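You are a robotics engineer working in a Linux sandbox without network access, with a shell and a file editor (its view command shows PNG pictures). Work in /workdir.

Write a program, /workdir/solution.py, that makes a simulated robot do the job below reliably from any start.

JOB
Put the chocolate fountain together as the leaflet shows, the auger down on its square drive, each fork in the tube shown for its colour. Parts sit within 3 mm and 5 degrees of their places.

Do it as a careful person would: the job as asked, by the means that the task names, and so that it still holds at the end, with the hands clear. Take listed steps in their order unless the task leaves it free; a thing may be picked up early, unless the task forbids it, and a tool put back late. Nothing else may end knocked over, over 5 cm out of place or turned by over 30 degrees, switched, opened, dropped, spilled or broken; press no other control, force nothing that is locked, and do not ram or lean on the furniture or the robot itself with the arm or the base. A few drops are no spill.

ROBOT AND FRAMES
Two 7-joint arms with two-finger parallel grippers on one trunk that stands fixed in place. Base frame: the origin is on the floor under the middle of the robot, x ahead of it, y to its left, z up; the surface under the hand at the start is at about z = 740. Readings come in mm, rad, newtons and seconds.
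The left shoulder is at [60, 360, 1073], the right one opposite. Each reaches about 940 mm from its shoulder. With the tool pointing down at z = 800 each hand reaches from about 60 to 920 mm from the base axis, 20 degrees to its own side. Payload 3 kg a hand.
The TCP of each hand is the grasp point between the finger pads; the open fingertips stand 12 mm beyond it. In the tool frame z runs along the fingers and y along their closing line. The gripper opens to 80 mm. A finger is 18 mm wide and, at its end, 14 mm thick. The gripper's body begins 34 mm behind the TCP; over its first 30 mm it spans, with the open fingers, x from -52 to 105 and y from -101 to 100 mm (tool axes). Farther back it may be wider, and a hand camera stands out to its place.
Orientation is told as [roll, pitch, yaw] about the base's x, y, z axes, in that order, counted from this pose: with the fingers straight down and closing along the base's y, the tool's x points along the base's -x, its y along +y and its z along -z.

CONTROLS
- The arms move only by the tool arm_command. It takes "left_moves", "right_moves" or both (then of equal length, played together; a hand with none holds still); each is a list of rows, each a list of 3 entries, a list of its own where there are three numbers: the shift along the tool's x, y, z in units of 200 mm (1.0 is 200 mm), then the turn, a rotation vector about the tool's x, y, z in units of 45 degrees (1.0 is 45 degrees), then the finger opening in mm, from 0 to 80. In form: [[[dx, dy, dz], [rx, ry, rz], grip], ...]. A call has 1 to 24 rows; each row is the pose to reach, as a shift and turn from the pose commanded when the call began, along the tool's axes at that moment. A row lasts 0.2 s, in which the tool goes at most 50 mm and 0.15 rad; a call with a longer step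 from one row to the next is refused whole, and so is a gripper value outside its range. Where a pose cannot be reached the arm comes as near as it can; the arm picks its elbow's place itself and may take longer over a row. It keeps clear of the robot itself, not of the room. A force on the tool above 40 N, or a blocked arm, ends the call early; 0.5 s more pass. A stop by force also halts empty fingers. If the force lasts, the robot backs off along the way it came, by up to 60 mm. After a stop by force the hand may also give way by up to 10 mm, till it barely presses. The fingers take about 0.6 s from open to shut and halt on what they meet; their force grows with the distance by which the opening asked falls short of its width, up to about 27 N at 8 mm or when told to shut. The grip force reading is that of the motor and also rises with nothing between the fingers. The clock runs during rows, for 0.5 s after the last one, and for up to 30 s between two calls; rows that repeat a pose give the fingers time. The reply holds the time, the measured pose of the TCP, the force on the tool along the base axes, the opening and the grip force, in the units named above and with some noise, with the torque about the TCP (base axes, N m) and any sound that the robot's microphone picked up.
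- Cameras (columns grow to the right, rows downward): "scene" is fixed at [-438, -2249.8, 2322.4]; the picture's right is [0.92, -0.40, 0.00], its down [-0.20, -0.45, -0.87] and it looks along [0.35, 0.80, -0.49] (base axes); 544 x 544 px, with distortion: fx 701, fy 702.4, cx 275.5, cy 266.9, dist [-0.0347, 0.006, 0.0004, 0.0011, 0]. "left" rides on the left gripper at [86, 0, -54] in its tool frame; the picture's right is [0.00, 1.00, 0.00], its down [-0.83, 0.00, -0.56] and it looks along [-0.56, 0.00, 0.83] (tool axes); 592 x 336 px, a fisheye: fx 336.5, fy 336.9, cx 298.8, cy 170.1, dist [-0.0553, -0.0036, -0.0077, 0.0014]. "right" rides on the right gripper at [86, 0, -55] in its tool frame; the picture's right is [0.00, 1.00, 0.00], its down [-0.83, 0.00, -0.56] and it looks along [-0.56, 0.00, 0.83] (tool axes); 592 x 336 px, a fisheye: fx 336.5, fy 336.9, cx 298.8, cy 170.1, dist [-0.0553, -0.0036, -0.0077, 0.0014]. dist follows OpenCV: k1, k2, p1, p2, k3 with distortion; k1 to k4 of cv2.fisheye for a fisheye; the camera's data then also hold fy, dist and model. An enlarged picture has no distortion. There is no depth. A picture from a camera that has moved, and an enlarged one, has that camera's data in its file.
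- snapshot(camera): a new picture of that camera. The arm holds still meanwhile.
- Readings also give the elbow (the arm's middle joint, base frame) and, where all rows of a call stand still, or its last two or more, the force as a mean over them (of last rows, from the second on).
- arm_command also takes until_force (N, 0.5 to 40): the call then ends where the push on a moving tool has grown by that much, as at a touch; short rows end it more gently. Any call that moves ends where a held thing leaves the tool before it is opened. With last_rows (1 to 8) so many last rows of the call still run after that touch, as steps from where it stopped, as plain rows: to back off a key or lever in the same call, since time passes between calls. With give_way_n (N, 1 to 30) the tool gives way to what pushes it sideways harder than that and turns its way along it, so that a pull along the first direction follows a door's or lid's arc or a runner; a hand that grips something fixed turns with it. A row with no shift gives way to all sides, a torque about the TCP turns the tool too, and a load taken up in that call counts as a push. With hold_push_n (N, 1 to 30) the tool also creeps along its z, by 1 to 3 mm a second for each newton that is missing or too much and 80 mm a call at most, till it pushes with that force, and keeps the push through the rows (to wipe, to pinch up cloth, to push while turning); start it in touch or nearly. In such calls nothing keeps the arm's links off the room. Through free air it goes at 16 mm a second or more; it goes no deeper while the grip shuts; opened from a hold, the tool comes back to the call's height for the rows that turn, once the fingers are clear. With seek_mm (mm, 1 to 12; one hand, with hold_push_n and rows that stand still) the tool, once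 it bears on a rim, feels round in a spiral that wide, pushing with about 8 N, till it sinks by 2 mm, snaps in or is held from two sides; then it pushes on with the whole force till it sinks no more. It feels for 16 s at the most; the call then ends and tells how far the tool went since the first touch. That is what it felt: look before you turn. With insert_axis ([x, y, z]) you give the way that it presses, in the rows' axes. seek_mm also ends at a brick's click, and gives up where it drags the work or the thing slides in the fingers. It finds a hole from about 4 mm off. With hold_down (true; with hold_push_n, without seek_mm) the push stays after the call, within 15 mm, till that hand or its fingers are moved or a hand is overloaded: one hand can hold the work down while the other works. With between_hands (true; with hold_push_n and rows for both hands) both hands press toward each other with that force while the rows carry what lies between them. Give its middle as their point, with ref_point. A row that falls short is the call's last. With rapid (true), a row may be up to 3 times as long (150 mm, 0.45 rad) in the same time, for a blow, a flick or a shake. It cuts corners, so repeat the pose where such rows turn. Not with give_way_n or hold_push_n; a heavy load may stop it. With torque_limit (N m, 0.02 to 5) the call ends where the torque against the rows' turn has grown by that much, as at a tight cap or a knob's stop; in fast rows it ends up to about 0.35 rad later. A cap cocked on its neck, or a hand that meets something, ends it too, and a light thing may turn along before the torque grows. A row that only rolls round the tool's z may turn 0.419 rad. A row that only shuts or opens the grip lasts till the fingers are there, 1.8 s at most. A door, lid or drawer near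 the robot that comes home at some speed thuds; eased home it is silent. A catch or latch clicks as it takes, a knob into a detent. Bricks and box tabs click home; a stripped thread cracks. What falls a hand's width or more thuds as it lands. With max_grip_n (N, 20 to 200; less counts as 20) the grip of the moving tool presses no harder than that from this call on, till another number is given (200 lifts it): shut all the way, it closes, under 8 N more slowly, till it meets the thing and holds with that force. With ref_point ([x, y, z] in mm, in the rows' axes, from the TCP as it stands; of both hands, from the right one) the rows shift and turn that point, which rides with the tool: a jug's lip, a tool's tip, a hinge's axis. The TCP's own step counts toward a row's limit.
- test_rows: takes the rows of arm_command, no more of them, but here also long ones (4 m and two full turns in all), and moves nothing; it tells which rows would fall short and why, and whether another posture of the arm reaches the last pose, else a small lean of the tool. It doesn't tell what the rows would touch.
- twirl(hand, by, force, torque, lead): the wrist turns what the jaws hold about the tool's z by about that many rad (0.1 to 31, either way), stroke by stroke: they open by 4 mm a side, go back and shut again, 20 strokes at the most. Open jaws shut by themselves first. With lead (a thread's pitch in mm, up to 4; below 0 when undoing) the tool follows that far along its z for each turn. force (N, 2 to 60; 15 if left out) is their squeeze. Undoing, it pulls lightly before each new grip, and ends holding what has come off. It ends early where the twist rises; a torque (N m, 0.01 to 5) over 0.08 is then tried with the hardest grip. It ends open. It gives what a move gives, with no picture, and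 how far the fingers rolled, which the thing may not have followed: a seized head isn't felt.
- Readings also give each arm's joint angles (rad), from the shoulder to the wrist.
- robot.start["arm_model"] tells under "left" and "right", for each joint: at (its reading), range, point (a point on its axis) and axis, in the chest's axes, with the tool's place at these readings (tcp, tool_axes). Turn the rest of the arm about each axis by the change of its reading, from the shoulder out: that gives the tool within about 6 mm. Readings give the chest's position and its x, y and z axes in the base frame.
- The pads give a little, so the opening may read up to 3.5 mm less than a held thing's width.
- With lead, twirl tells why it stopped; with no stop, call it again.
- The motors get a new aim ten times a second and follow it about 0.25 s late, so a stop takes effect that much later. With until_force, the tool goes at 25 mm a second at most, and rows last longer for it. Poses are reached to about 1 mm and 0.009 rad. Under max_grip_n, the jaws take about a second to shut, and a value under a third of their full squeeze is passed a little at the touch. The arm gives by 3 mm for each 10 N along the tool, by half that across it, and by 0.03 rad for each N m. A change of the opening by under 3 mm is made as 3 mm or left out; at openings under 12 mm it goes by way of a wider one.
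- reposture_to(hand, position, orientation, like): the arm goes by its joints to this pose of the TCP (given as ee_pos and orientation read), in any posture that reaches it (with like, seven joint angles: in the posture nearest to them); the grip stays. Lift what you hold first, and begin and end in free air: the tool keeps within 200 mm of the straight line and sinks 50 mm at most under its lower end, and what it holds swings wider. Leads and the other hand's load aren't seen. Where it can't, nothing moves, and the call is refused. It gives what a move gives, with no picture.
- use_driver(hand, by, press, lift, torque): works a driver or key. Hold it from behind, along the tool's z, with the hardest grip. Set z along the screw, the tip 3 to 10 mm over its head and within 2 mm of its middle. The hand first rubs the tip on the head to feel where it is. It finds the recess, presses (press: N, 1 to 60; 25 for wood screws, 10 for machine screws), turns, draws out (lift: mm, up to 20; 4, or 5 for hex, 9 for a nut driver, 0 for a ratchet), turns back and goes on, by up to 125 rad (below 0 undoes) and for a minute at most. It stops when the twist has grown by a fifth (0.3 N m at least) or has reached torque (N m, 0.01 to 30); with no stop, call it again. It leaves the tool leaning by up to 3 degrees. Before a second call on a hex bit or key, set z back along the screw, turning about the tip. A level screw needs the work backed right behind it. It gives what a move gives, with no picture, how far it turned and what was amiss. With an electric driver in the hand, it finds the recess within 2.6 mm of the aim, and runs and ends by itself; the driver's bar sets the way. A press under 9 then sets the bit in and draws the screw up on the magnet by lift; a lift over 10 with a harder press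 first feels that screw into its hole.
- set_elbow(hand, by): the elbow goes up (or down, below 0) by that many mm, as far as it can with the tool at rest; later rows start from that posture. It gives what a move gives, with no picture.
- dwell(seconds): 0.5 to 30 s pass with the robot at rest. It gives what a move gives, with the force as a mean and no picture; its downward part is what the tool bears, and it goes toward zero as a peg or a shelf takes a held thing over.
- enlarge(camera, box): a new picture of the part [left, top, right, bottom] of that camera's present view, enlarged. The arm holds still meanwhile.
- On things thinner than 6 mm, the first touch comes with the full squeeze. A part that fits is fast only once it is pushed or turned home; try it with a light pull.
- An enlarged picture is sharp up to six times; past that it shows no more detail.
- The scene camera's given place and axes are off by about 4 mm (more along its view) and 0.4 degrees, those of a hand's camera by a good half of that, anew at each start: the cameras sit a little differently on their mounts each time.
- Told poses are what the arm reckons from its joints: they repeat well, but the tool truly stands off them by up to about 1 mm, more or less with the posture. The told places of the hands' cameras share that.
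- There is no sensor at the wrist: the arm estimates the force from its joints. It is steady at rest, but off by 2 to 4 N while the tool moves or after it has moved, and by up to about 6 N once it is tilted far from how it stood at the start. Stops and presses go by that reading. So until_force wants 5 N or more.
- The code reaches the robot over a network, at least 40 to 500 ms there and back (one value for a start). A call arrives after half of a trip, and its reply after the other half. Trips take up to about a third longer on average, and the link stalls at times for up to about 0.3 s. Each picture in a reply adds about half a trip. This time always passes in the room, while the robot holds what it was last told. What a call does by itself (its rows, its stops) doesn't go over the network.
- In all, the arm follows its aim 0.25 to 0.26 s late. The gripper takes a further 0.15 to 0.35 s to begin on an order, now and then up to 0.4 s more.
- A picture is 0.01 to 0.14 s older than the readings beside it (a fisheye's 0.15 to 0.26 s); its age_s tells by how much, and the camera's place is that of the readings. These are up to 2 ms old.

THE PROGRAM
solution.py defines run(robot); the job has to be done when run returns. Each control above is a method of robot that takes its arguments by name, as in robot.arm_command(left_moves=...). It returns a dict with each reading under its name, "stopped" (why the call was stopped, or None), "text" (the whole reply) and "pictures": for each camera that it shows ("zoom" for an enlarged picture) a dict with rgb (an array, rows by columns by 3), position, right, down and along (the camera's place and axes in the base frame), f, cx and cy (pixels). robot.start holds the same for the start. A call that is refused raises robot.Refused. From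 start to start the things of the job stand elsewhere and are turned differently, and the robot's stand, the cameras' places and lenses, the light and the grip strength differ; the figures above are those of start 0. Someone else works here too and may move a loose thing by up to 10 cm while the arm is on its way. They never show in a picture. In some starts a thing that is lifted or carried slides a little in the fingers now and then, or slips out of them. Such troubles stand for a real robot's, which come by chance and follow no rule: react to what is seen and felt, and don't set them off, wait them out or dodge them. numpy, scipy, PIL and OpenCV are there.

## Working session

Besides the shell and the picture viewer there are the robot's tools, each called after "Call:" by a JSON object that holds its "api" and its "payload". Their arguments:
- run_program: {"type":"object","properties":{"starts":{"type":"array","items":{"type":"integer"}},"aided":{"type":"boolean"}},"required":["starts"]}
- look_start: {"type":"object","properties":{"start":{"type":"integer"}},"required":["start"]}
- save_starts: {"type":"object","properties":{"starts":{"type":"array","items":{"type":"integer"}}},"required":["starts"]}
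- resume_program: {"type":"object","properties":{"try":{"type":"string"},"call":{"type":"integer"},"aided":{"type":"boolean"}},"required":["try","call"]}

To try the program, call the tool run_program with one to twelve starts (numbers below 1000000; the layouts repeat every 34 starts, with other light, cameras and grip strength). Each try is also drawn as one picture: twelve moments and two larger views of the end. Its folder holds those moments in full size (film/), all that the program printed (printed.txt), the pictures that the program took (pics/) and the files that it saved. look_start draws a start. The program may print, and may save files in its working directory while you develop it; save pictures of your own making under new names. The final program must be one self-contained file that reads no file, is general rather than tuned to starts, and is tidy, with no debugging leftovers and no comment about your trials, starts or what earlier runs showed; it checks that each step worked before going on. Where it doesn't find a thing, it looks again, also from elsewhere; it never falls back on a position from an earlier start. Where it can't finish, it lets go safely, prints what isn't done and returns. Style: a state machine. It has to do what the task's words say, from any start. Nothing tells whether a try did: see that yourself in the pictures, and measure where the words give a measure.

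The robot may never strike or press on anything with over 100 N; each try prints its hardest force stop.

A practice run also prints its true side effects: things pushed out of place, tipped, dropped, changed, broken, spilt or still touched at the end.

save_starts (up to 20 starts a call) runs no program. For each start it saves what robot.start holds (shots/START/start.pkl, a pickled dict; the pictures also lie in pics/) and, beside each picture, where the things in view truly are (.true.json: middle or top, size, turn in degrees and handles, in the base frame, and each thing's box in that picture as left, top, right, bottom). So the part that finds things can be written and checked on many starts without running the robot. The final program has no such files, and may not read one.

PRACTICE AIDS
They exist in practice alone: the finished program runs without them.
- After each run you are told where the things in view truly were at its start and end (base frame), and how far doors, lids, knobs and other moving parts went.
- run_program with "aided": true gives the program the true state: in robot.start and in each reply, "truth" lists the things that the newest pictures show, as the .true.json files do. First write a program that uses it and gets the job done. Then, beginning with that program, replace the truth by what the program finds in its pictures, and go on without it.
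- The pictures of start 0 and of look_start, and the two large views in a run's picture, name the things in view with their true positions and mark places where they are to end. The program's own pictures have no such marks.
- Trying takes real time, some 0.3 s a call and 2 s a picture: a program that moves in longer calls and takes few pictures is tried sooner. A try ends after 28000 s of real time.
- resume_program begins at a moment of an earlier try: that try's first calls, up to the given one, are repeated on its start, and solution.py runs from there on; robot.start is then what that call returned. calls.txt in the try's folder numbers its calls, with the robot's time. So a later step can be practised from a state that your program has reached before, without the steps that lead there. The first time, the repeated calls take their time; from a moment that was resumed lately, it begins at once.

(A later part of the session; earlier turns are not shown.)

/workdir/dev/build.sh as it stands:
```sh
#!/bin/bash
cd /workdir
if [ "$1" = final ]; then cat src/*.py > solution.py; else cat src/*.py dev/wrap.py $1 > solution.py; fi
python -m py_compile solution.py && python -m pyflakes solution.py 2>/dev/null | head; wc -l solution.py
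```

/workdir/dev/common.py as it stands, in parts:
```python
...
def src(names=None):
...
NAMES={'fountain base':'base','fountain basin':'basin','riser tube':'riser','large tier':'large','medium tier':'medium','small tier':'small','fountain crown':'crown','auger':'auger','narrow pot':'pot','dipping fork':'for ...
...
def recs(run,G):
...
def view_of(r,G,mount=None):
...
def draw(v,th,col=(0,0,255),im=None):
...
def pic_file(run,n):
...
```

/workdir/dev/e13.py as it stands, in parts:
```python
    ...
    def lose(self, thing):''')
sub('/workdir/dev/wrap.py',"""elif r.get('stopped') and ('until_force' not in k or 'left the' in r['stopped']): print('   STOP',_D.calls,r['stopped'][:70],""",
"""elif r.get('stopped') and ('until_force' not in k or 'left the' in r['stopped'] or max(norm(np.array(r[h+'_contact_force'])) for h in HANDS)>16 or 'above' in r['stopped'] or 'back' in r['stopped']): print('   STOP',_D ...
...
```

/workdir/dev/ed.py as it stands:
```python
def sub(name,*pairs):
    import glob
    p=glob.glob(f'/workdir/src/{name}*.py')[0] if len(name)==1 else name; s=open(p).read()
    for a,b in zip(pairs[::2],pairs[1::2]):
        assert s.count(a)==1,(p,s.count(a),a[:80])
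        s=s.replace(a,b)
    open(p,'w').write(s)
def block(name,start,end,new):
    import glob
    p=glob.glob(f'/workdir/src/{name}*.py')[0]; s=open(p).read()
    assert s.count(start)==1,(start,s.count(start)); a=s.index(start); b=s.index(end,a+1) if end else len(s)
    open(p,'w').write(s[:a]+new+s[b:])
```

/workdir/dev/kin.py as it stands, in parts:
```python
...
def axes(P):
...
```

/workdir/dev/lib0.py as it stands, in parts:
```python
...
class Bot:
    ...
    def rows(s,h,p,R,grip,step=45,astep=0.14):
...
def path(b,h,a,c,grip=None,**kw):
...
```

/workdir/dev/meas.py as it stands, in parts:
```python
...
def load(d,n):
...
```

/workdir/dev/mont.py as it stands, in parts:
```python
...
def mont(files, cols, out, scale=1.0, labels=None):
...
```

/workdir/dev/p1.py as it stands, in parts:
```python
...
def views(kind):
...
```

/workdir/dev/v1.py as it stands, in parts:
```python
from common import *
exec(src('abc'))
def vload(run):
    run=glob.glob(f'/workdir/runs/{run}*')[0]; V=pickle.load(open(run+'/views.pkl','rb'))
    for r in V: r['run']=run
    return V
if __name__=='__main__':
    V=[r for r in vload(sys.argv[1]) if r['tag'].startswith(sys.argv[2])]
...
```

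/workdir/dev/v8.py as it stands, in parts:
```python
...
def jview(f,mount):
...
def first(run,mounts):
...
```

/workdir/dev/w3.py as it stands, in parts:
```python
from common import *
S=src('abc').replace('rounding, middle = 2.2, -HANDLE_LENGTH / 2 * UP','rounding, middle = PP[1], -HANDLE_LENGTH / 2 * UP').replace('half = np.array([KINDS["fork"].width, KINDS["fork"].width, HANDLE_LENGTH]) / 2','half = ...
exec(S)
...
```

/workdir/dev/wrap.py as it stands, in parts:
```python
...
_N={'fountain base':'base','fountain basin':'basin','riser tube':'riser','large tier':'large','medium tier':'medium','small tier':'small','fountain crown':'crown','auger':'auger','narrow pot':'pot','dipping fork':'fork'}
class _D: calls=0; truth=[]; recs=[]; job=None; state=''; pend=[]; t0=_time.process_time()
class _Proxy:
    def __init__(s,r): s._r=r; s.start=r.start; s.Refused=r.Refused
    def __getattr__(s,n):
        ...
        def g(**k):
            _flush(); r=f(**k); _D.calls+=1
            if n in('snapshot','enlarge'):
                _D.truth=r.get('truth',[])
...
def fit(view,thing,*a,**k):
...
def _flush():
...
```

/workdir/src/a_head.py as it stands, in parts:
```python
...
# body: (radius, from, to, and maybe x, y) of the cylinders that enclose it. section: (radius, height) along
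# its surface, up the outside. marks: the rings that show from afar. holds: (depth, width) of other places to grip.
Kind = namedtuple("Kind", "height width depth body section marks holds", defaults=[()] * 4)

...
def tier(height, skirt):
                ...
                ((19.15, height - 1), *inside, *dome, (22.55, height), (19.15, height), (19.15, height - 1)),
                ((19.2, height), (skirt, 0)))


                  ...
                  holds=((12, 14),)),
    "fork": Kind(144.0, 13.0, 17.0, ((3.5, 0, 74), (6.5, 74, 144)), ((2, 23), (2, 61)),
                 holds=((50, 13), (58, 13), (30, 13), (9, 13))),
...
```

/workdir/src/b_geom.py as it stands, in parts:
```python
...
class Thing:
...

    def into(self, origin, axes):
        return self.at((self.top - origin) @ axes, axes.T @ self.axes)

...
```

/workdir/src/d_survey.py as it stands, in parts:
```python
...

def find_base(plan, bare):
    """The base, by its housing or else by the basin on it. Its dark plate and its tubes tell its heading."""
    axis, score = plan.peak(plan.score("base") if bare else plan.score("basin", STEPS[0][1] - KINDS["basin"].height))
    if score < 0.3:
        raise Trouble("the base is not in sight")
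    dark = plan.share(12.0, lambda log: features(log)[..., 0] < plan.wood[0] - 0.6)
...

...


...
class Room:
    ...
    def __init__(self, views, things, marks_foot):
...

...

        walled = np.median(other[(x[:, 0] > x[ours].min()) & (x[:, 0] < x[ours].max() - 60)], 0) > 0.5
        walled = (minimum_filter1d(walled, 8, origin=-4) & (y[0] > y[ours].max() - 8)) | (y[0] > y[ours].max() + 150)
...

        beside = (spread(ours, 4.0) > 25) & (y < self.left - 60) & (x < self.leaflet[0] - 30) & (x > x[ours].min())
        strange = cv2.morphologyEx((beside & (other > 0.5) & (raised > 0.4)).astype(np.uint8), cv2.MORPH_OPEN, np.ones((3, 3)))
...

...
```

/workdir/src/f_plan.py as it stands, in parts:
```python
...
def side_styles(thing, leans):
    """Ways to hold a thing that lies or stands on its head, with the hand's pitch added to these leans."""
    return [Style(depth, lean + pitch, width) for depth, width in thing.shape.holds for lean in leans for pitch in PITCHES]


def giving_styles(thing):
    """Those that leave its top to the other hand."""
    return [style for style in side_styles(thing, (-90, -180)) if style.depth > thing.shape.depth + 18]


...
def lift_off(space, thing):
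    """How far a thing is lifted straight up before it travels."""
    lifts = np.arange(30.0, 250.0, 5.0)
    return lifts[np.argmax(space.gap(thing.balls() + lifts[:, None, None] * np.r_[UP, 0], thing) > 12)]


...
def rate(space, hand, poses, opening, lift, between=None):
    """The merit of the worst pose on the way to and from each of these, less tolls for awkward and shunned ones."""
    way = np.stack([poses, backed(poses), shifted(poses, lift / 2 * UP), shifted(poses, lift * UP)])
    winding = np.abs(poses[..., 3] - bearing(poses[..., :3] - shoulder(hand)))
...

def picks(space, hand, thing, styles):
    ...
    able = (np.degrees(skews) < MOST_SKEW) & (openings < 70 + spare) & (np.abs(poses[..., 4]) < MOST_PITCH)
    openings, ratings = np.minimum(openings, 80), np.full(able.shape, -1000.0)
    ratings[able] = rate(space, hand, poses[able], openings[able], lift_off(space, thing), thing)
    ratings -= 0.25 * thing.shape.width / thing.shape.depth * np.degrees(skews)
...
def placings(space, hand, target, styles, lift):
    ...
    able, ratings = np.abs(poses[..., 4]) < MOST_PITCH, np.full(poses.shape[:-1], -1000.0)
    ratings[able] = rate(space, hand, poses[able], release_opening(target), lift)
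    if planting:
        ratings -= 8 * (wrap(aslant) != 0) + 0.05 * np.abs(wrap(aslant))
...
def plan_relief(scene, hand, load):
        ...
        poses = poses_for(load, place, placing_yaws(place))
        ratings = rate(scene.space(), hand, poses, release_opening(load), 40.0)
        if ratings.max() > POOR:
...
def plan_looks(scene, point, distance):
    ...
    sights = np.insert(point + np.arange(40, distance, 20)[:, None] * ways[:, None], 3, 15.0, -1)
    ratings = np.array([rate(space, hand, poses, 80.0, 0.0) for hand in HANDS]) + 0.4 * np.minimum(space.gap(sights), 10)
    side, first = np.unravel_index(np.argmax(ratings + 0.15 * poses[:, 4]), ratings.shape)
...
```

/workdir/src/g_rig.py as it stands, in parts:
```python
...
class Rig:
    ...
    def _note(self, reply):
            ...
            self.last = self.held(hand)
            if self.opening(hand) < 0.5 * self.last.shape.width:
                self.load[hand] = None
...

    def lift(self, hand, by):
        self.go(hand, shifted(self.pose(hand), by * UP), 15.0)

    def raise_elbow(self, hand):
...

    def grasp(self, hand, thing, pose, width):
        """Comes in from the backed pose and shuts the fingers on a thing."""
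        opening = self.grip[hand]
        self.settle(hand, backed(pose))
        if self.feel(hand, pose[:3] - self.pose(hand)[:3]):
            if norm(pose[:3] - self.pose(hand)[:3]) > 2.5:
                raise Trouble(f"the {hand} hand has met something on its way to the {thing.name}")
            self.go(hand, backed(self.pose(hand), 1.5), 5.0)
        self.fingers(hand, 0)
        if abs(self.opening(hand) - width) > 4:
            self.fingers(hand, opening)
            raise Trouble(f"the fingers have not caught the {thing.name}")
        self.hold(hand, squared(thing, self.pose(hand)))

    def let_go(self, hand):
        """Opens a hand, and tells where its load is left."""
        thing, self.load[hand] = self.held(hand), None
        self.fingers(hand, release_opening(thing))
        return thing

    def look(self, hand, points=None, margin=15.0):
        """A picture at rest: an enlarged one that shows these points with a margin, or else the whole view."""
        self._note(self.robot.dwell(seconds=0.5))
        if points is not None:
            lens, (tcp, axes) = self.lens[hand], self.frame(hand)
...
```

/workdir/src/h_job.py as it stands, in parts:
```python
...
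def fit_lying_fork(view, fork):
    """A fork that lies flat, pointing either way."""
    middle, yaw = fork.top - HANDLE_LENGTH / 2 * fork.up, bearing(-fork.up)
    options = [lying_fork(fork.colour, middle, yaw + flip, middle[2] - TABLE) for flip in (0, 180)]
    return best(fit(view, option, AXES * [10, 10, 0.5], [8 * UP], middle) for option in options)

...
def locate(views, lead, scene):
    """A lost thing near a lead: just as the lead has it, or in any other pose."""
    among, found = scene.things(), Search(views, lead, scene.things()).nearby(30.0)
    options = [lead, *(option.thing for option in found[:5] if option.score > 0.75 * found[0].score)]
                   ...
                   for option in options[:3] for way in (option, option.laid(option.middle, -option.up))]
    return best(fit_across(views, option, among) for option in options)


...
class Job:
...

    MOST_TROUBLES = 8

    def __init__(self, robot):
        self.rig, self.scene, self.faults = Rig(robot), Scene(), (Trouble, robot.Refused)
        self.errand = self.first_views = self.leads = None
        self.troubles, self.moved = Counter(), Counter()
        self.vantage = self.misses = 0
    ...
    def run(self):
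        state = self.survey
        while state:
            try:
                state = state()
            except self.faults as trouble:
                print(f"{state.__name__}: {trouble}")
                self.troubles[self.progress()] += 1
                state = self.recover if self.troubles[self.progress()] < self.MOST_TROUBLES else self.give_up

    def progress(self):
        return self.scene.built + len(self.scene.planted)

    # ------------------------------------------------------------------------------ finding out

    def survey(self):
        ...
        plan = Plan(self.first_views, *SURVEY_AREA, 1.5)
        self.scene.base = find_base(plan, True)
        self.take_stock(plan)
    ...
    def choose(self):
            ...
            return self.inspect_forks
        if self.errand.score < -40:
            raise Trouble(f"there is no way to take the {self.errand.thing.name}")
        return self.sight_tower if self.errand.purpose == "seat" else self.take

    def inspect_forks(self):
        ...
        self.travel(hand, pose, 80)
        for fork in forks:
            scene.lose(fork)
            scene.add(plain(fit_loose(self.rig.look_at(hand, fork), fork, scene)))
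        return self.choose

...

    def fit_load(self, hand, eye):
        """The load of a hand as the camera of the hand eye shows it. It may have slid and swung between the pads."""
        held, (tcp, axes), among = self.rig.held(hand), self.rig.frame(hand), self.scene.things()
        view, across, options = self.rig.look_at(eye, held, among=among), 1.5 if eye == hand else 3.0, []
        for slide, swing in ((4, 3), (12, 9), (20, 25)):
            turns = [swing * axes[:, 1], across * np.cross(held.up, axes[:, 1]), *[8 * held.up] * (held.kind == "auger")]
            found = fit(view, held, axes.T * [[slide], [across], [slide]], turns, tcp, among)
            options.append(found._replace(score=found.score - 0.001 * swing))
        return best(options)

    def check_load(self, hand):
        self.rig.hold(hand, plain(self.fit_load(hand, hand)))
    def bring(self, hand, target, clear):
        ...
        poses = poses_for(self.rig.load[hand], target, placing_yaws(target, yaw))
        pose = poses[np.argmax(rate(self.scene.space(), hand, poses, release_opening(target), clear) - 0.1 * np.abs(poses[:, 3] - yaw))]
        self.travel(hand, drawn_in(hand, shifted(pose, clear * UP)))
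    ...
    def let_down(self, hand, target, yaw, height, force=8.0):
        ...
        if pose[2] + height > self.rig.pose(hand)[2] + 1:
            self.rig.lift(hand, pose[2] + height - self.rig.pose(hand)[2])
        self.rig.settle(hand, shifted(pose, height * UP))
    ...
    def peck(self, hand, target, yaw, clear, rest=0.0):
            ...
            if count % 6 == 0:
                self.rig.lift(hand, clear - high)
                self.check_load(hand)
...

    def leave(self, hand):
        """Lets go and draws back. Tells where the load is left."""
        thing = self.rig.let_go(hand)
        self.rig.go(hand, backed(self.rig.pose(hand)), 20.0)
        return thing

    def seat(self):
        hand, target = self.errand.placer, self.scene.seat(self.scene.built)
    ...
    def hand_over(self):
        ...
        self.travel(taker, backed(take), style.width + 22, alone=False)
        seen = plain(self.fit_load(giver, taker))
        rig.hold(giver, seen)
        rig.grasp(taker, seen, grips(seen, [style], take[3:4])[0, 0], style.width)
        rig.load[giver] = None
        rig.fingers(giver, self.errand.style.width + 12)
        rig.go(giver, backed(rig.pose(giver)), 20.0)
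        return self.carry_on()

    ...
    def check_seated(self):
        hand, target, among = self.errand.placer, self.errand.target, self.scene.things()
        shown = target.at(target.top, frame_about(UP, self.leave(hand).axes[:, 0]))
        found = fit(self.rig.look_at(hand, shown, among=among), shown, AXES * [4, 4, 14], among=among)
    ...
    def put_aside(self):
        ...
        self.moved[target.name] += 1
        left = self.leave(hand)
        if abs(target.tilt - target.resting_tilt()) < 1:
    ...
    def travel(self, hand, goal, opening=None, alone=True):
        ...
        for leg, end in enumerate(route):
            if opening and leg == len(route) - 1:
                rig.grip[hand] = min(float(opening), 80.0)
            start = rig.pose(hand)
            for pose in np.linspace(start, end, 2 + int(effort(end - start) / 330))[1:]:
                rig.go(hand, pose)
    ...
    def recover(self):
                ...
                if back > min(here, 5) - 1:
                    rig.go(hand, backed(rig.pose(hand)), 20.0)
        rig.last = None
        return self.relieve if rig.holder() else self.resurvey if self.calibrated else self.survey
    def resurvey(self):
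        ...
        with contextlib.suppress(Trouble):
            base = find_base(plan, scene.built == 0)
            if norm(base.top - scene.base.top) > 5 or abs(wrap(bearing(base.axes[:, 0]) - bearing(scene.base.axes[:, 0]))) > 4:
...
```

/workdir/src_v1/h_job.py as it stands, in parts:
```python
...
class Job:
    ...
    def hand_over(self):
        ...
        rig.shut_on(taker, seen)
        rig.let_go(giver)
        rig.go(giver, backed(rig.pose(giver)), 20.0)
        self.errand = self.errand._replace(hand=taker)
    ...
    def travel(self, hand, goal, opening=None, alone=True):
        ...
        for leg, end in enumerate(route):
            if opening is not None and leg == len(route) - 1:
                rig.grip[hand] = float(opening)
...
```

View /workdir/runs/025_start8/film.png

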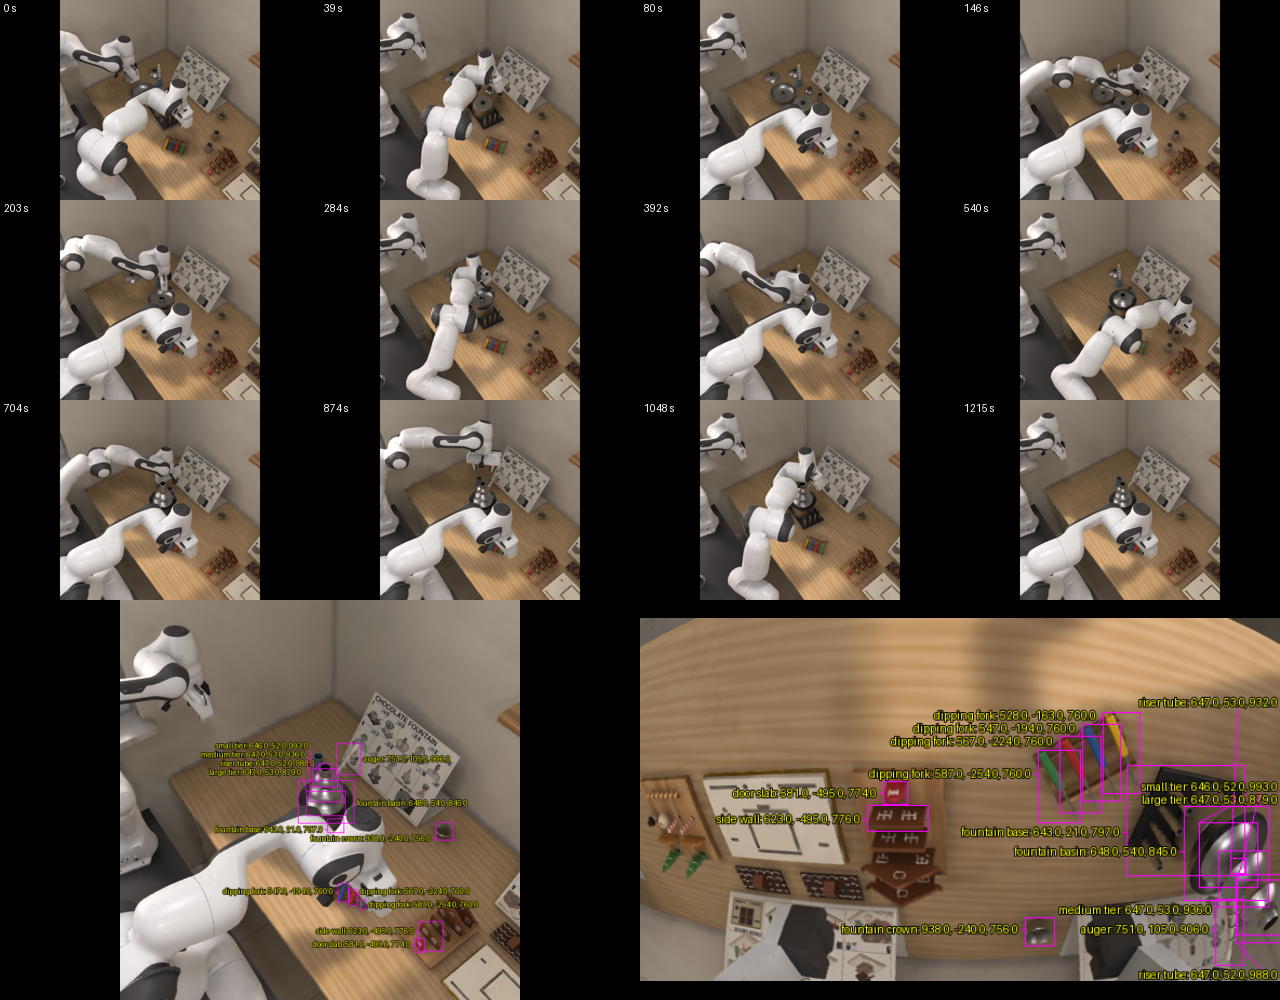

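```bash
cd /workdir; for d in runs/02[1-5]*; do echo -n "$d "; grep mounts $d/log.txt | head -1| sed 's/.*left /left /' | cut -c1-40| tr '\n' ' '; python - $d <<'E'
import sys,pickle,glob,json
s=sys.argv[1].split('start')[1]
T=[t for f in glob.glob(f'/workdir/shots/{s}/pics/*.true.json') for t in (lambda j:j if isinstance(j,list) else j.get('things',j))(json.load(open(f)))]
print({t['name']:t.get('centre',t.get('middle'))[:2] for t in T if t['name'] in('leaflet','door slab')})
E
done; cat dev/t9.py
```

```text
runs/021_start0 left 588.0 far 1078.799999999992 {'door slab': [581.0, -495.0]}
runs/021_start10 left 584.0 far 1017.1999999999955 {}
runs/022_start10 left 584.0 far 1017.1999999999955 {}
runs/022_start18 left 580.0 far 1019.5999999999954 {}
runs/022_start2 left 592.0 far 1061.999999999993 {}
runs/022_start29 left 584.0 far 1033.9999999999945 {}
runs/023_start10 left 584.0 far 1017.9999999999955 {}
runs/024_start14 left 640.0 edge 262.0 far 1075.599999999 {}
runs/024_start29 left 584.0 edge 250.0 far 1033.199999999 {}
runs/024_start7 left 640.0 edge 250.0 far 1017.999999999 {}
runs/024_start8 left 592.0 edge 282.0 far 1085.999999999 {'door slab': [581.0, -495.0]}
runs/025_start14 left 640.0 edge 266.0 far 1075.599999999 {}
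runs/025_start16 left 588.0 edge 278.0 far 1069.999999999 {}
runs/025_start2 left 592.0 edge 278.0 far 1061.999999999 {}
runs/025_start23 left 592.0 edge 262.0 far 1070.799999999 {}
runs/025_start24 left 668.0 edge 282.0 far 1082.799999999 {}
runs/025_start26 left 640.0 edge 286.0 far 1072.399999999 {}
runs/025_start29 left 584.0 edge 250.0 far 1033.199999999 {}
runs/025_start8 left 592.0 edge 282.0 far 1085.999999999 {'door slab': [581.0, -495.0]}
from common import *
from v8 import first
exec(src('abcde'))
ims=[]
for run in sys.argv[1:]:
    V=first(glob.glob('/workdir/runs/'+run)[0],{'left':np.zeros(6),'right':np.zeros(6)}); V=[View(v.picture,v.tcp,v.tool,80,np.zeros(6)) for v in V]; P=Plan(V,*SURVEY_AREA,1.5); b=find_base(P,True); parts=find_parts(P,['pot',*(k for k,_ in STEPS if k!='auger')],[b]); F=find_forks(P,COLOURS,[b]+parts)
    R=Room(V,[b]+parts+F,np.array([875.,-125,740])); L=list(R.plan.layers(0.)); im=np.exp(sum(l*w[...,None] for l,w in L)/(sum(w for l,w in L)[...,None]+1e-3)).clip(0,255).astype(np.uint8)[...,::-1].copy()
    im[(R.inland>0)&(R.inland<6)]=(0,0,255); im[int((R.edge-190)/4)]=(0,255,0); im[int((325-190)/4),::3]=(255,0,0)
    ims.append(im[::-1,::-1].copy())
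mont(ims,2,'v/a.png',1.6)
```

```bash
cd /workdir; cat dev/v8.py | head -20; cat > dev/w4.py <<'E'
from common import *
from v8 import first
exec(src('abcde'))
np.set_printoptions(suppress=True,precision=2,linewidth=220)
ims=[]
for run in sys.argv[1:]:
    V=first(glob.glob('/workdir/runs/'+run)[0],{'left':np.zeros(6),'right':np.zeros(6)}); V=[View(v.picture,v.tcp,v.tool,80,np.zeros(6)) for v in V]
    ims+=[v.rgb[::-1,::-1,::-1].copy() for v in V[:2]]
    P=Plan(V,(400,480),(900,760),4.0); L=list(P.layers(0.)); m=sum(features(l)*w[...,None] for l,w in L)/(sum(w for l,w in L)[...,None]+1e-3)
    print(run); print(np.median(m,0)[::3].T-Plan(V,*SURVEY_AREA,4.0).wood[:,None])
mont(ims,2,'v/a.png',1.0)
E
python dev/w4.py 025_start24 025_start16
```

```text
from v1 import *
import json
exec(src('abcd'))
np.set_printoptions(suppress=True,precision=1,linewidth=200)
def jview(f,mount):
    c=json.load(open(f[:-4]+'.json')); c['rgb']=cv2.imread(f)[...,::-1].copy()
    A=np.array([c[k] for k in('right','down','along')]).T; M=np.array([[0,1,0],[-0.827,0,-0.5623],[-0.5623,0,0.827]]).T
    R=A@M.T; return View(c,np.array(c['position'])-R@[86,0,-54.5],R,80,mount)
def first(run,mounts):
    fs=sorted(f for f in glob.glob(run+'/pics/*.png') if not os.path.basename(f).startswith('000'))[:6]
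    return [jview(f,mounts['left' if 'left' in f else 'right']) for f in fs]
def covered(view,things):
    mask=np.zeros_like(view.open)
    for th in things:
        for radius,low,high,*aside in th.shape.body:
            P=np.concatenate([circle(radius+4,z,20)[0] for z in(low-2,high+2)])+np.r_[aside or(0,0),0]
            cv2.fillConvexPoly(mask,cv2.convexHull(np.clip(view.project(th.foot+P@th.axes.T),-2e4,2e4).astype(np.int32)),1.0)
    return mask
def novelty(old,new,known,h=18.):
    po,pn=Plan(old,(290,-500),(1060,700),3.),Plan(new,(290,-500),(1060,700),3.)
025_start24
[[-0.25 -0.25 -0.23 -0.21 -0.2  -0.2  -0.22 -0.26 -0.37 -0.4  -0.11  0.    0.02  0.02  0.02  0.01  0.02  0.02  0.03  0.05  0.06  0.08  0.09  0.09]
 [ 0.1   0.11  0.12  0.12  0.13  0.13  0.13  0.12 -0.02 -0.36 -0.37 -0.34 -0.34 -0.33 -0.33 -0.33 -0.34 -0.33 -0.33 -0.34 -0.34 -0.34 -0.35 -0.35]
 [ 0.01  0.02  0.02  0.02  0.02  0.02  0.02  0.02  0.   -0.02 -0.03 -0.02 -0.03 -0.02 -0.02 -0.02 -0.02 -0.02 -0.02 -0.02 -0.02 -0.02 -0.02 -0.02]]
025_start16
[[-0.2  -0.22 -0.22 -0.22 -0.2  -0.19 -0.2  -0.24 -0.34 -0.35 -0.02  0.1   0.12  0.13  0.14  0.12  0.11  0.12  0.12  0.13  0.14  0.14  0.14  0.15]
 [ 0.09  0.1   0.11  0.12  0.12  0.13  0.12  0.12 -0.04 -0.36 -0.36 -0.35 -0.35 -0.35 -0.35 -0.35 -0.35 -0.35 -0.35 -0.35 -0.34 -0.34 -0.34 -0.34]
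 [ 0.02  0.01  0.02  0.02  0.02  0.02  0.02  0.02 -0.   -0.03 -0.03 -0.03 -0.03 -0.03 -0.03 -0.03 -0.03 -0.03 -0.03 -0.02 -0.02 -0.02 -0.02 -0.02]]
```

View /workdir/v/a.png

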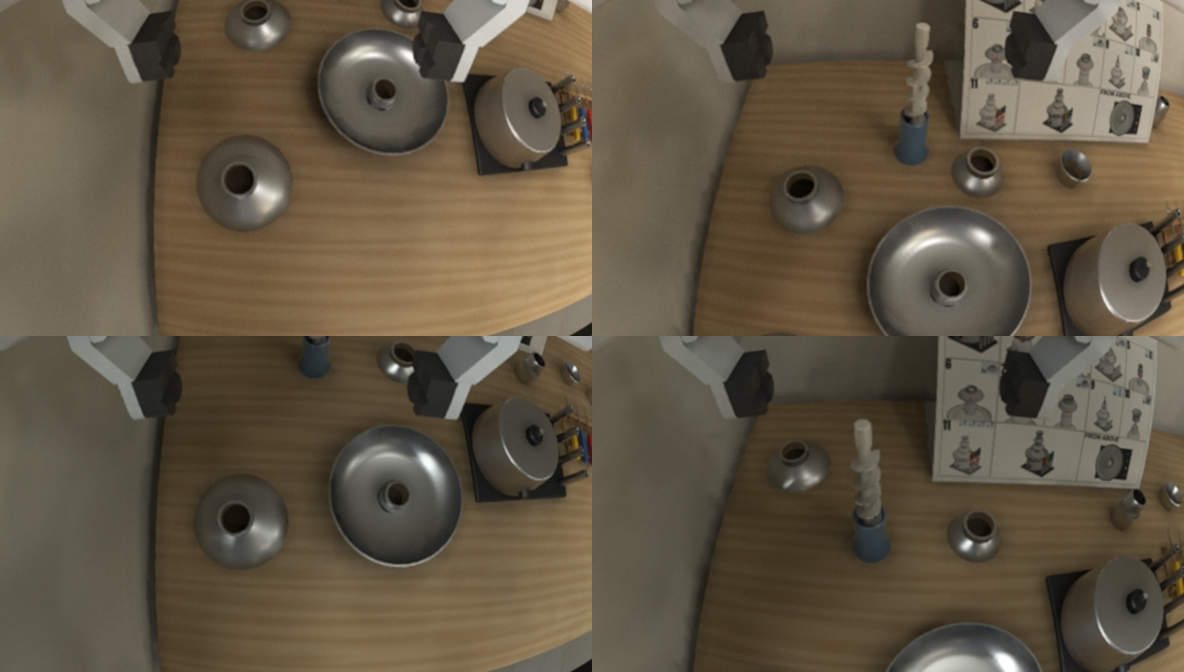

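```bash
cd /workdir/dev; cat > e14.py <<'E'
from ed import *
sub('a','((2, 23), (2, 61))','((1.8, 23), (1.8, 61))',
 '''# its surface, up the outside. marks: the rings that show from afar. holds: (depth, width) of other places to grip.
''','''# its surface, up the outside. marks: the rings that show from afar. holds: (depth, width) of other places to grip;
# a width below 0 is the opening at which the fingers brace it from within.
''',
 '''                ((19.2, height), (skirt, 0)))''','''                ((19.2, height), (skirt, 0)), ((14, -6.0),))''')
sub('b','rounding, middle = 2.2,','rounding, middle = 3.5,',
 '''    def into(self, origin, axes):''','''    def rests_on_table(self):
        return abs(self.tilt - self.resting_tilt()) < 6 and abs(self.middle[2] - self.drop(self.up) - TABLE) < 4.5

    def into(self, origin, axes):''')
sub('d','''def find_base(plan, bare):
    """The base, by its housing or else by the basin on it. Its dark plate and its tubes tell its heading."""
    axis, score = plan.peak(plan.score("base") if bare else plan.score("basin", STEPS[0][1] - KINDS["basin"].height))
    if score < 0.3:
''','''def find_base(plan, before=None):
    """The base, by its housing or, near where it was before, by the basin on it. Its dark plate and its tubes tell its heading."""
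    scores = plan.score("base")
    if before:
        moved = norm(plan.grid - before.top[:2])
        scores = np.maximum(scores, plan.score("basin", STEPS[0][1] - KINDS["basin"].height)) * (moved < 130) - 0.1 * (moved > 4)
    axis, score = plan.peak(scores)
    if score < 0.3:
''')
block('d','        walled = np.median(','        beside = (','''        warmth = self.plan.share(0.0, lambda log: features(log)[..., 1] - wood[1])
        warmth = np.median(warmth[(x[:, 0] > x[ours].min()) & (x[:, 0] < x[ours].max() - 60)], 0)
        walled = np.convolve(warmth, np.repeat([-1, 1], 4), "same") * (np.abs(y[0] - y[ours].max() - 90) < 100)
        self.left = y[0, walled.argmax()] + 4

''')
sub('f','''    """Ways to hold a thing that lies or stands on its head, with the hand's pitch added to these leans."""
    return [Style(depth, lean + pitch, width) for depth, width in thing.shape.holds for lean in leans for pitch in PITCHES]
''','''    """Ways to hold a thing that lies or stands on its head: with the hand's pitch added to these leans, or straight from within."""
    return [Style(depth, lean + pitch, width) for depth, width in thing.shape.holds for lean in leans for pitch in PITCHES
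            if width > 0 or (lean, pitch) == (-180, 0)]
''','if style.depth > thing.shape.depth + 18]','if style.depth > thing.shape.depth + 18 or style.width < 0]',
'''    """How far a thing is lifted straight up before it travels."""
    lifts = np.arange(30.0, 250.0, 5.0)
    return lifts[np.argmax(space.gap(thing.balls() + lifts[:, None, None] * np.r_[UP, 0], thing) > 12)]
''','''    """The shift that frees a thing before it travels: straight up, or along a rod that sticks out aslant."""
    way = thing.up * np.sign(thing.up[2]) if thing.kind in SLIM and 0.3 < abs(thing.up[2]) < 0.95 else UP
    shifts = np.arange(30.0, 250.0, 5.0)[:, None] * np.r_[way, 0]
    return shifts[np.argmax(space.gap(thing.balls() + shifts[:, None], thing) > 12), :3]
''',
'''    openings, ratings = np.minimum(openings, 80), np.full(able.shape, -1000.0)
    ratings[able] = rate(space, hand, poses[able], openings[able], lift_off(space, thing), thing)''',
'''    openings, ratings = np.minimum(openings, 80) * (width > 0), np.full(able.shape, -1000.0)
    ratings[able] = rate(space, hand, poses[able], openings[able], lift_off(space, thing), thing)''',
'shifted(poses, lift / 2 * UP), shifted(poses, lift * UP)])','shifted(poses, lift / 2), shifted(poses, lift)])',
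'release_opening(target), lift)\n    if planting','release_opening(target), lift * UP)\n    if planting',
'release_opening(load), 40.0)','release_opening(load), 40.0 * UP)',
'rate(space, hand, poses, 80.0, 0.0)','rate(space, hand, poses, 80.0, 0 * UP)',
'"""The merit of the worst pose on the way to and from each of these, less','"""The merit of the worst pose on the way to each of these and away by the shift lift, less')
sub('g','''            if self.opening(hand) < 0.5 * self.last.shape.width:''','''            if abs(self.opening(hand) - self.grip[hand]) < 6.5:''',
'''    def lift(self, hand, by):
        self.go(hand, shifted(self.pose(hand), by * UP), 15.0)
''','''    def lift(self, hand, shift):
        self.go(hand, shifted(self.pose(hand), shift), 15.0)

    def draw_back(self, hand):
        self.go(hand, drawn_in(hand, backed(self.pose(hand))), 20.0)
''')
block('g','    def grasp(','    def look(','''    def grasp(self, hand, thing, pose, width):
        """Comes in from the backed pose and shuts the fingers on a thing, or spreads them in it."""
        opening = self.grip[hand]
        self.settle(hand, backed(pose))
        if self.feel(hand, pose[:3] - self.pose(hand)[:3]):
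            if norm(pose[:3] - self.pose(hand)[:3]) > 2.5:
                self.draw_back(hand)
                raise Trouble(f"the {hand} hand has met something on its way to the {thing.name}")
            self.go(hand, backed(self.pose(hand), 1.5), 5.0)
        self.fingers(hand, 0 if width > 0 else 30)
        if abs(self.opening(hand) - abs(width)) > 4:
            self.fingers(hand, opening)
            self.draw_back(hand)
            raise Trouble(f"the fingers have not caught the {thing.name}")
        self.hold(hand, squared(thing, self.pose(hand)))

    def let_go(self, hand):
        """Lets go and draws back. Tells where the load is left."""
        thing, self.load[hand] = self.held(hand), None
        self.fingers(hand, 0 if self.grip[hand] else release_opening(thing))
        self.draw_back(hand)
        return thing

''')
sub('h','''    """A fork that lies flat, pointing either way."""''','''    """A fork that lies flat. Till it has been seen from close by, it may point either way."""''',
'for flip in (0, 180)]\n    return best(fit(view, option, AXES * [10, 10, 0.5], [8 * UP], middle) for option in options)',
'for flip in ((0,) if fork.inspected else (0, 180))]\n    return best(fit(view, option, option.axes.T * [[0.5], [10], [16]], [8 * UP], middle) for option in options)',
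'''    return best(fit_across(views, option, among) for option in options)
''','''    fits = [fit_across(views, option, among) for option in options]
    return best(Fit(thing, score - 0.07 * (not thing.rests_on_table() and not at_home(thing, scene.home(thing)))) for thing, score in fits)
''',
'''.nearby(30.0)''','''.nearby(70.0 if lead.kind == "auger" else 30.0)''',
'''    """A lost thing near a lead: just as the lead has it, or in any other pose."""''','''    """A lost thing near a lead: just as the lead has it, or in any other pose. An odd pose has to show more plainly."""''',
'''    MOST_TROUBLES = 8
''','''    MOST_TROUBLES, MOST_STATES = 8, 90
''',
'''        self.troubles, self.moved = Counter(), Counter()''','''        self.troubles, self.states, self.moved = Counter(), Counter(), Counter()''',
'''        state = self.survey
        while state:
            try:
                state = state()
            except self.faults as trouble:
                print(f"{state.__name__}: {trouble}")
                self.troubles[self.progress()] += 1
                state = self.recover if self.troubles[self.progress()] < self.MOST_TROUBLES else self.give_up
''','''        state = self.survey
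        while state:
            step = self.progress()
            self.states[step] += 1
            if self.troubles[step] >= self.MOST_TROUBLES or self.states[step] > self.MOST_STATES:
                return self.give_up()
            try:
                state = state()
            except self.faults as trouble:
                print(f"{state.__name__}: {trouble}")
                self.troubles[step] += 1
                state = self.recover
''',
'Scene(), (Trouble, robot.Refused)','Scene(), (Trouble, ValueError, robot.Refused)',
'find_base(plan, True)','find_base(plan)',
'find_base(plan, scene.built == 0)','find_base(plan, scene.base)',
'''        if self.errand.score < -40:
''','''        if self.errand.score < -40:
            scene.lose(self.errand.thing)
''',
'''        for fork in forks:
            scene.lose(fork)
            scene.add(plain(fit_loose(self.rig.look_at(hand, fork), fork, scene)))''',
'''        for fork in forks:
            scene.lose(fork)
            view = self.rig.look(hand, (fork.top - HANDLE_LENGTH / 2 * fork.up)[None], fork.shape.height - HANDLE_LENGTH / 2)
            scene.add(plain(fit_loose(view, fork, scene)))''',
'''        view, across, options = self.rig.look_at(eye, held, among=among), 1.5 if eye == hand else 3.0, []
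        for slide, swing in ((4, 3), (12, 9), (20, 25)):
            turns = [swing * axes[:, 1], across * np.cross(held.up, axes[:, 1]), *[8 * held.up] * (held.kind == "auger")]
            found = fit(view, held, axes.T * [[slide], [across], [slide]], turns, tcp, among)
            options.append(found._replace(score=found.score - 0.001 * swing))
        return best(options)
''','''        views, across, options = [self.rig.look_at(eye, held, among=among) for eye in eyes], 1.5 * len(eyes), []
        side, ahead = axes[:, 1], np.cross(axes[:, 1], held.up)
        for slide, swing in ((4, 2), (12, 9), (20, 25)):
            shifts = [slide * held.up, across * side, (2.0 if len(eyes) == 1 and held.tilt < 20 else min(slide, 10)) * ahead]
            found = fit(views[0], held, shifts, [swing * side, across * ahead, *[8 * held.up] * (held.kind == "auger")], tcp, among)
            if len(views) > 1:
                found = fit_across(views[::-1], found.thing, among)
            options.append(found._replace(score=found.score - 0.002 * swing))
        return best(options)
''',
'''    def fit_load(self, hand, eye):
        """The load of a hand as the camera of the hand eye shows it. It may have slid and swung between the pads."""''',
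'''    def fit_load(self, hand, *eyes):
        """The load of a hand as the cameras of one or both hands show it. It may have slid and swung between the pads."""''',
'release_opening(target), clear) -','release_opening(target), clear * UP) -',
'self.rig.lift(hand, pose[2] + height - self.rig.pose(hand)[2])','self.rig.lift(hand, (pose[2] + height - self.rig.pose(hand)[2]) * UP)',
'self.rig.lift(hand, clear - high)','self.rig.lift(hand, (clear - high) * UP)',
'''    def leave(self, hand):
        """Lets go and draws back. Tells where the load is left."""
        thing = self.rig.let_go(hand)
        self.rig.go(hand, backed(self.rig.pose(hand)), 20.0)
        return thing

''','',
'self.leave(hand).axes','self.rig.let_go(hand).axes','left = self.leave(hand)','left = self.rig.let_go(hand)','                self.leave(hand)','                rig.let_go(hand)',
'self.fit_load(giver, taker)','self.fit_load(giver, taker, giver)',
'''        rig.load[giver] = None
        rig.fingers(giver, self.errand.style.width + 12)
        rig.go(giver, backed(rig.pose(giver)), 20.0)
''','''        rig.let_go(giver)
''',
'if opening and leg ==','if opening is not None and leg ==',
'2 + int(effort(end - start) / 330))','2 + int(max(effort(end - start) / 330, abs(end[3] - start[3]) / 55)))',
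'''                    rig.go(hand, backed(rig.pose(hand)), 20.0)
        rig.last = None''','''                    rig.draw_back(hand)
        rig.last = None''')
sub('/workdir/dev/wrap.py',"            _flush(); r=f(**k); _D.calls+=1\n","            if _time.time()-_D.w0>globals().get('_WALL',3000) or _D.calls>2500: raise KeyError('dev limit')\n            _flush(); r=f(**k); _D.calls+=1\n","t0=_time.process_time()\nclass","t0=_time.process_time(); w0=_time.time()\nclass")
E
python e14.py; cd ..; dev/build.sh; grep -n "minimum_filter1d" src/*.py
```

```text
2118 solution.py
src/a_head.py:14:from scipy.ndimage import minimum_filter1d
src/f_plan.py:134:        ratings = np.minimum(ratings, minimum_filter1d(space.merit(hand, poses, release_opening(target)), 15, axis=1))
```

```bash
cd /workdir/dev; cat > e15.py <<'E'
from ed import *
block('h','    def fit_load(','    def check_load(','''    def fit_load(self, hand, eye):
        """The load of a hand as the camera of the hand eye shows it. It may have slid and swung between the pads."""
        held, (tcp, axes), among = self.rig.held(hand), self.rig.frame(hand), self.scene.things()
        view, across, options = self.rig.look_at(eye, held, among=among), 1.5 if eye == hand else 3.0, []
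        side, ahead = axes[:, 1], np.cross(axes[:, 1], held.up)
        for slide, swing in ((4, 2), (12, 9), (20, 25)):
            shifts = [slide * held.up, across * side, (2.5 if eye == hand and held.tilt < 20 else min(slide, 10)) * ahead]
            found = fit(view, held, shifts, [swing * side, across * ahead, *[8 * held.up] * (held.kind == "auger")], tcp, among)
            options.append(found._replace(score=found.score - 0.002 * swing))
        if held.kind == "fork" and eye != hand:
            views = [self.rig.look_at(hand, held), view]
            return best(fit_across(views, option.thing, among) for option in options)
        return best(options)

''')
sub('h','self.fit_load(giver, taker, giver)','self.fit_load(giver, taker)')
E
python e15.py; cd ..; cat > dev/w5.py <<'E'
from common import *
from v8 import first,jview
exec(src())
np.set_printoptions(suppress=True,precision=1,linewidth=220)
Z={'left':np.zeros(6),'right':np.zeros(6)}
for run in sorted(glob.glob('runs/02[2-5]*')):
    V=first(run,Z); V=[View(v.picture,v.tcp,v.tool,80,np.zeros(6)) for v in V]; P=Plan(V,*SURVEY_AREA,1.5); b=find_base(P); parts=find_parts(P,['pot',*(k for k,_ in STEPS if k!='auger')],[b]); F=find_forks(P,COLOURS,[b]+parts)
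    R=Room(V,[b]+parts+F,np.array([875.,-125,740])); print(run,R.left,R.edge,b.top[:2],round(bearing(b.axes[:,0])),'%.2f'%P.score('base').max(),end=' | ')
    if '025' in run:
        calls=[int(l.split()[0]) for l in open(run+'/calls.txt') if 'snapshot' in l]
        starts=[int(l[1:].split()[0]) for l in open(run+'/log.txt') if l.startswith('[') and 'resurvey' in l][:3]
        for n in starts:
            ns=[c for c in calls if c>n][:6]
            W=[jview(pic_file(run,c),np.zeros(6)) for c in ns]; Q=Plan([View(v.picture,v.tcp,v.tool,80,np.zeros(6)) for v in W],*SURVEY_AREA,1.5)
            try: nb=find_base(Q,b); s=np.maximum(Q.score('base'),Q.score('basin',85.)); print((nb.top-b.top)[:2],round(wrap(bearing(nb.axes[:,0])-bearing(b.axes[:,0]))),'%.2f/%.2f'%(Q.at(s,nb.top[None])[0],(s*(norm(Q.grid-nb.top[:2])>12)*(norm(Q.grid-b.top[:2])<130)).max()),end='; ')
            except Trouble: print('none',end='; ')
    print()
E
time python dev/w5.py
```

```text
runs/022_start10 584.0 246.0 [579.5  -9.5] -167 0.49 | 
runs/022_start18 580.0 242.0 [543.5  -8. ] -18 0.65 | 
runs/022_start2 588.0 278.0 [590.   41.5] -101 0.65 | 
runs/022_start29 584.0 250.0 [492.5  20.5] 5 0.72 | 
runs/023_start10 584.0 246.0 [579.5  -9.5] -168 0.50 | 
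runs/024_start14 640.0 262.0 [576.5  91. ] -174 0.61 | 
runs/024_start29 584.0 250.0 [492.5  20.5] 5 0.72 | 
runs/024_start7 636.0 250.0 [446.  61.] -151 0.71 | 
runs/024_start8 588.0 282.0 [650.  55.] -96 0.54 | 
runs/025_start14 640.0 266.0 [576.5  91. ] -174 0.61 | [46.5 39. ] -1 0.60/0.18; [46.5 39. ] -1 0.59/0.18; [48. 39.] -2 0.54/0.23; 
runs/025_start16 584.0 278.0 [638.  31.] -87 0.63 | [0. 0.] 0 0.51/0.22; [ 0.  -1.5] 0 0.51/0.23; [ 0.  -1.5] 0 0.50/0.22; 
runs/025_start2 588.0 278.0 [590.   41.5] -100 0.65 | [0. 0.] -1 0.49/0.24; [ 0.  -1.5] -1 0.50/0.23; [ 0.  -1.5] -1 0.50/0.23; 
runs/025_start23 588.0 262.0 [635.   29.5] -178 0.52 | [0. 0.] 0 0.53/0.19; [0. 0.] 0 0.53/0.18; [0. 0.] 0 0.50/0.19; 
runs/025_start24 584.0 282.0 [627.5  28. ] -88 0.62 | [0. 0.] 1 0.62/0.18; [0. 0.] 0 0.80/0.26; [0. 0.] 2 0.80/0.26; 
runs/025_start26 636.0 286.0 [549.5  32.5] 148 0.68 | [0.  1.5] 0 0.53/0.27; [-1.5  0. ] 0 0.53/0.21; [1.5 1.5] 3 0.45/0.20; 
runs/025_start29 584.0 250.0 [492.5  20.5] 6 0.72 | [0. 0.] 0 0.80/0.24; [1.5 0. ] -1 0.45/0.21; [1.5 0. ] -1 0.45/0.22; 
runs/025_start8 588.0 282.0 [650.  55.] -96 0.54 | [ 0. 15.] 15 0.41/0.31; [0. 0.] -2 0.75/0.28; [0. 0.] -1 0.44/0.20; 
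real	4m19.415s
user	4m14.414s
sys	0m12.914s
```

```bash
cd /workdir; cat > dev/w6.py <<'E'
from common import *
exec(src())
np.set_printoptions(suppress=True,precision=1,linewidth=220)
rng=np.random.default_rng(1); rows=[]
for run in sorted(glob.glob('runs/02[2-5]*')):
    if not os.path.exists(run+'/recs.pkl'): continue
    for r in recs(run,globals()):
        if r['found'][0]=='fork' and r['state'] in('take',):
            th=Thing(*r['found']); T=[t for t in r['pic']['truth'] if t['name']=='dipping fork']
            if not T: continue
            t=min(T,key=lambda t:norm(th.middle-t['centre']))
            if abs(t['tilt']-90)>2 or norm(th.middle-t['centre'])>15: continue
            v=view_of(r,globals()); e=[]
            for k in range(3):
                g=th.at(th.top+np.r_[(t['centre']-th.middle)[:2],0]+rng.uniform(-12,12)*th.up+rng.uniform(-6,6)*th.axes[:,1]); g.inspected=True
                f=fit_lying_fork(v,g); e.append(dot(f.thing.middle-t['centre'],th.up))
            rows.append(e); 
            if np.abs(e).max()>2.5: print(run,r['n'],np.array(e),round(f.score,2))
print(len(rows),np.percentile(rows,[2,10,50,90,98]))
E
time python dev/w6.py
cat > dev/w7.py <<'E'
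from common import *
exec(src())
np.set_printoptions(suppress=True,precision=1,linewidth=220)
run=glob.glob('runs/'+sys.argv[1])[0]; ims=[]
for L in pickle.load(open(run+'/locs.pkl','rb')):
    if L['views'][0]['n'] not in map(int,sys.argv[2:]): continue
    V=[view_of(dict(v,run=run),globals()) for v in L['views']]; K=[Thing(*k) for k in L['known']]; lead=Thing(*L['lead'])
    class S:
        things=lambda s:K
        home=lambda s,t:None
    t0=time.time(); f=locate(V,lead,S()); T=[t for v in V for t in v.picture['truth'] if NAMES.get(t['name'])==lead.kind]
    print(L['views'][0]['n'],round(f.score,2),f.thing.middle,round(f.thing.tilt),T[:1],round(time.time()-t0))
    ims+=[np.ascontiguousarray(draw(v,f.thing)[::-1,::-1]) for v in V]
mont(ims,4,'v/a.png',0.62)
E
python dev/w7.py 025_start8 558 604; python dev/w7.py 025_start23 228 | head -2;  python dev/w7.py 025_start8 558 604 >/dev/null
```

```text
runs/022_start10 576 [8.1 0.6 0.5] 0.78
runs/023_start10 457 [3.6 2.3 2.7] 0.77
runs/024_start7 472 [3.7 3.9 3.9] 0.75
runs/024_start7 524 [3.9 3.9 4. ] 0.78
runs/024_start7 623 [5.9 6.2 5.9] 0.73
runs/025_start14 608 [4.7 4.8 4.7] 0.78
runs/025_start14 658 [3.6 3.6 3.6] 0.79
runs/025_start14 708 [4.1 4.1 4.1] 0.79
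runs/025_start14 826 [0.  3.7 0.1] 0.74
runs/025_start14 1030 [1.  1.1 9.4] 0.71
runs/025_start16 775 [ 2.9 -1.2 -1.3] 0.76
runs/025_start16 984 [3.9 3.9 3.9] 0.77
runs/025_start16 1161 [4.2 4.1 4.1] 0.78
26 [-0.9 -0.2  1.   4.3  7.1]
558 0.28 [649.4  51.1 942.6] 178 [{'name': 'auger', 'centre': [751.0, 105.0, 906.0], 'size': [28.0, 28.0, 205.0], 'yaw': -68.0, 'tilt': 50, 'foot_top_z': [826.0, 986.0]}] 19
604 0.27 [649.9  51.1 941.2] 3 [{'name': 'auger', 'centre': [751.0, 105.0, 906.0], 'size': [28.0, 28.0, 205.0], 'yaw': -68.0, 'tilt': 50, 'foot_top_z': [826.0, 986.0]}] 20
228 0.67 [595.1 211.2 755. ] 0 [{'name': 'fountain basin', 'centre': [595.0, 211.0, 760.0], 'size': [188.0, 188.0, 40.0], 'yaw': -106.0, 'tilt': 0, 'foot_top_z': [740.0, 780.0]}] 5
real	0m9.147s
user	0m9.112s
sys	0m0.422s
```

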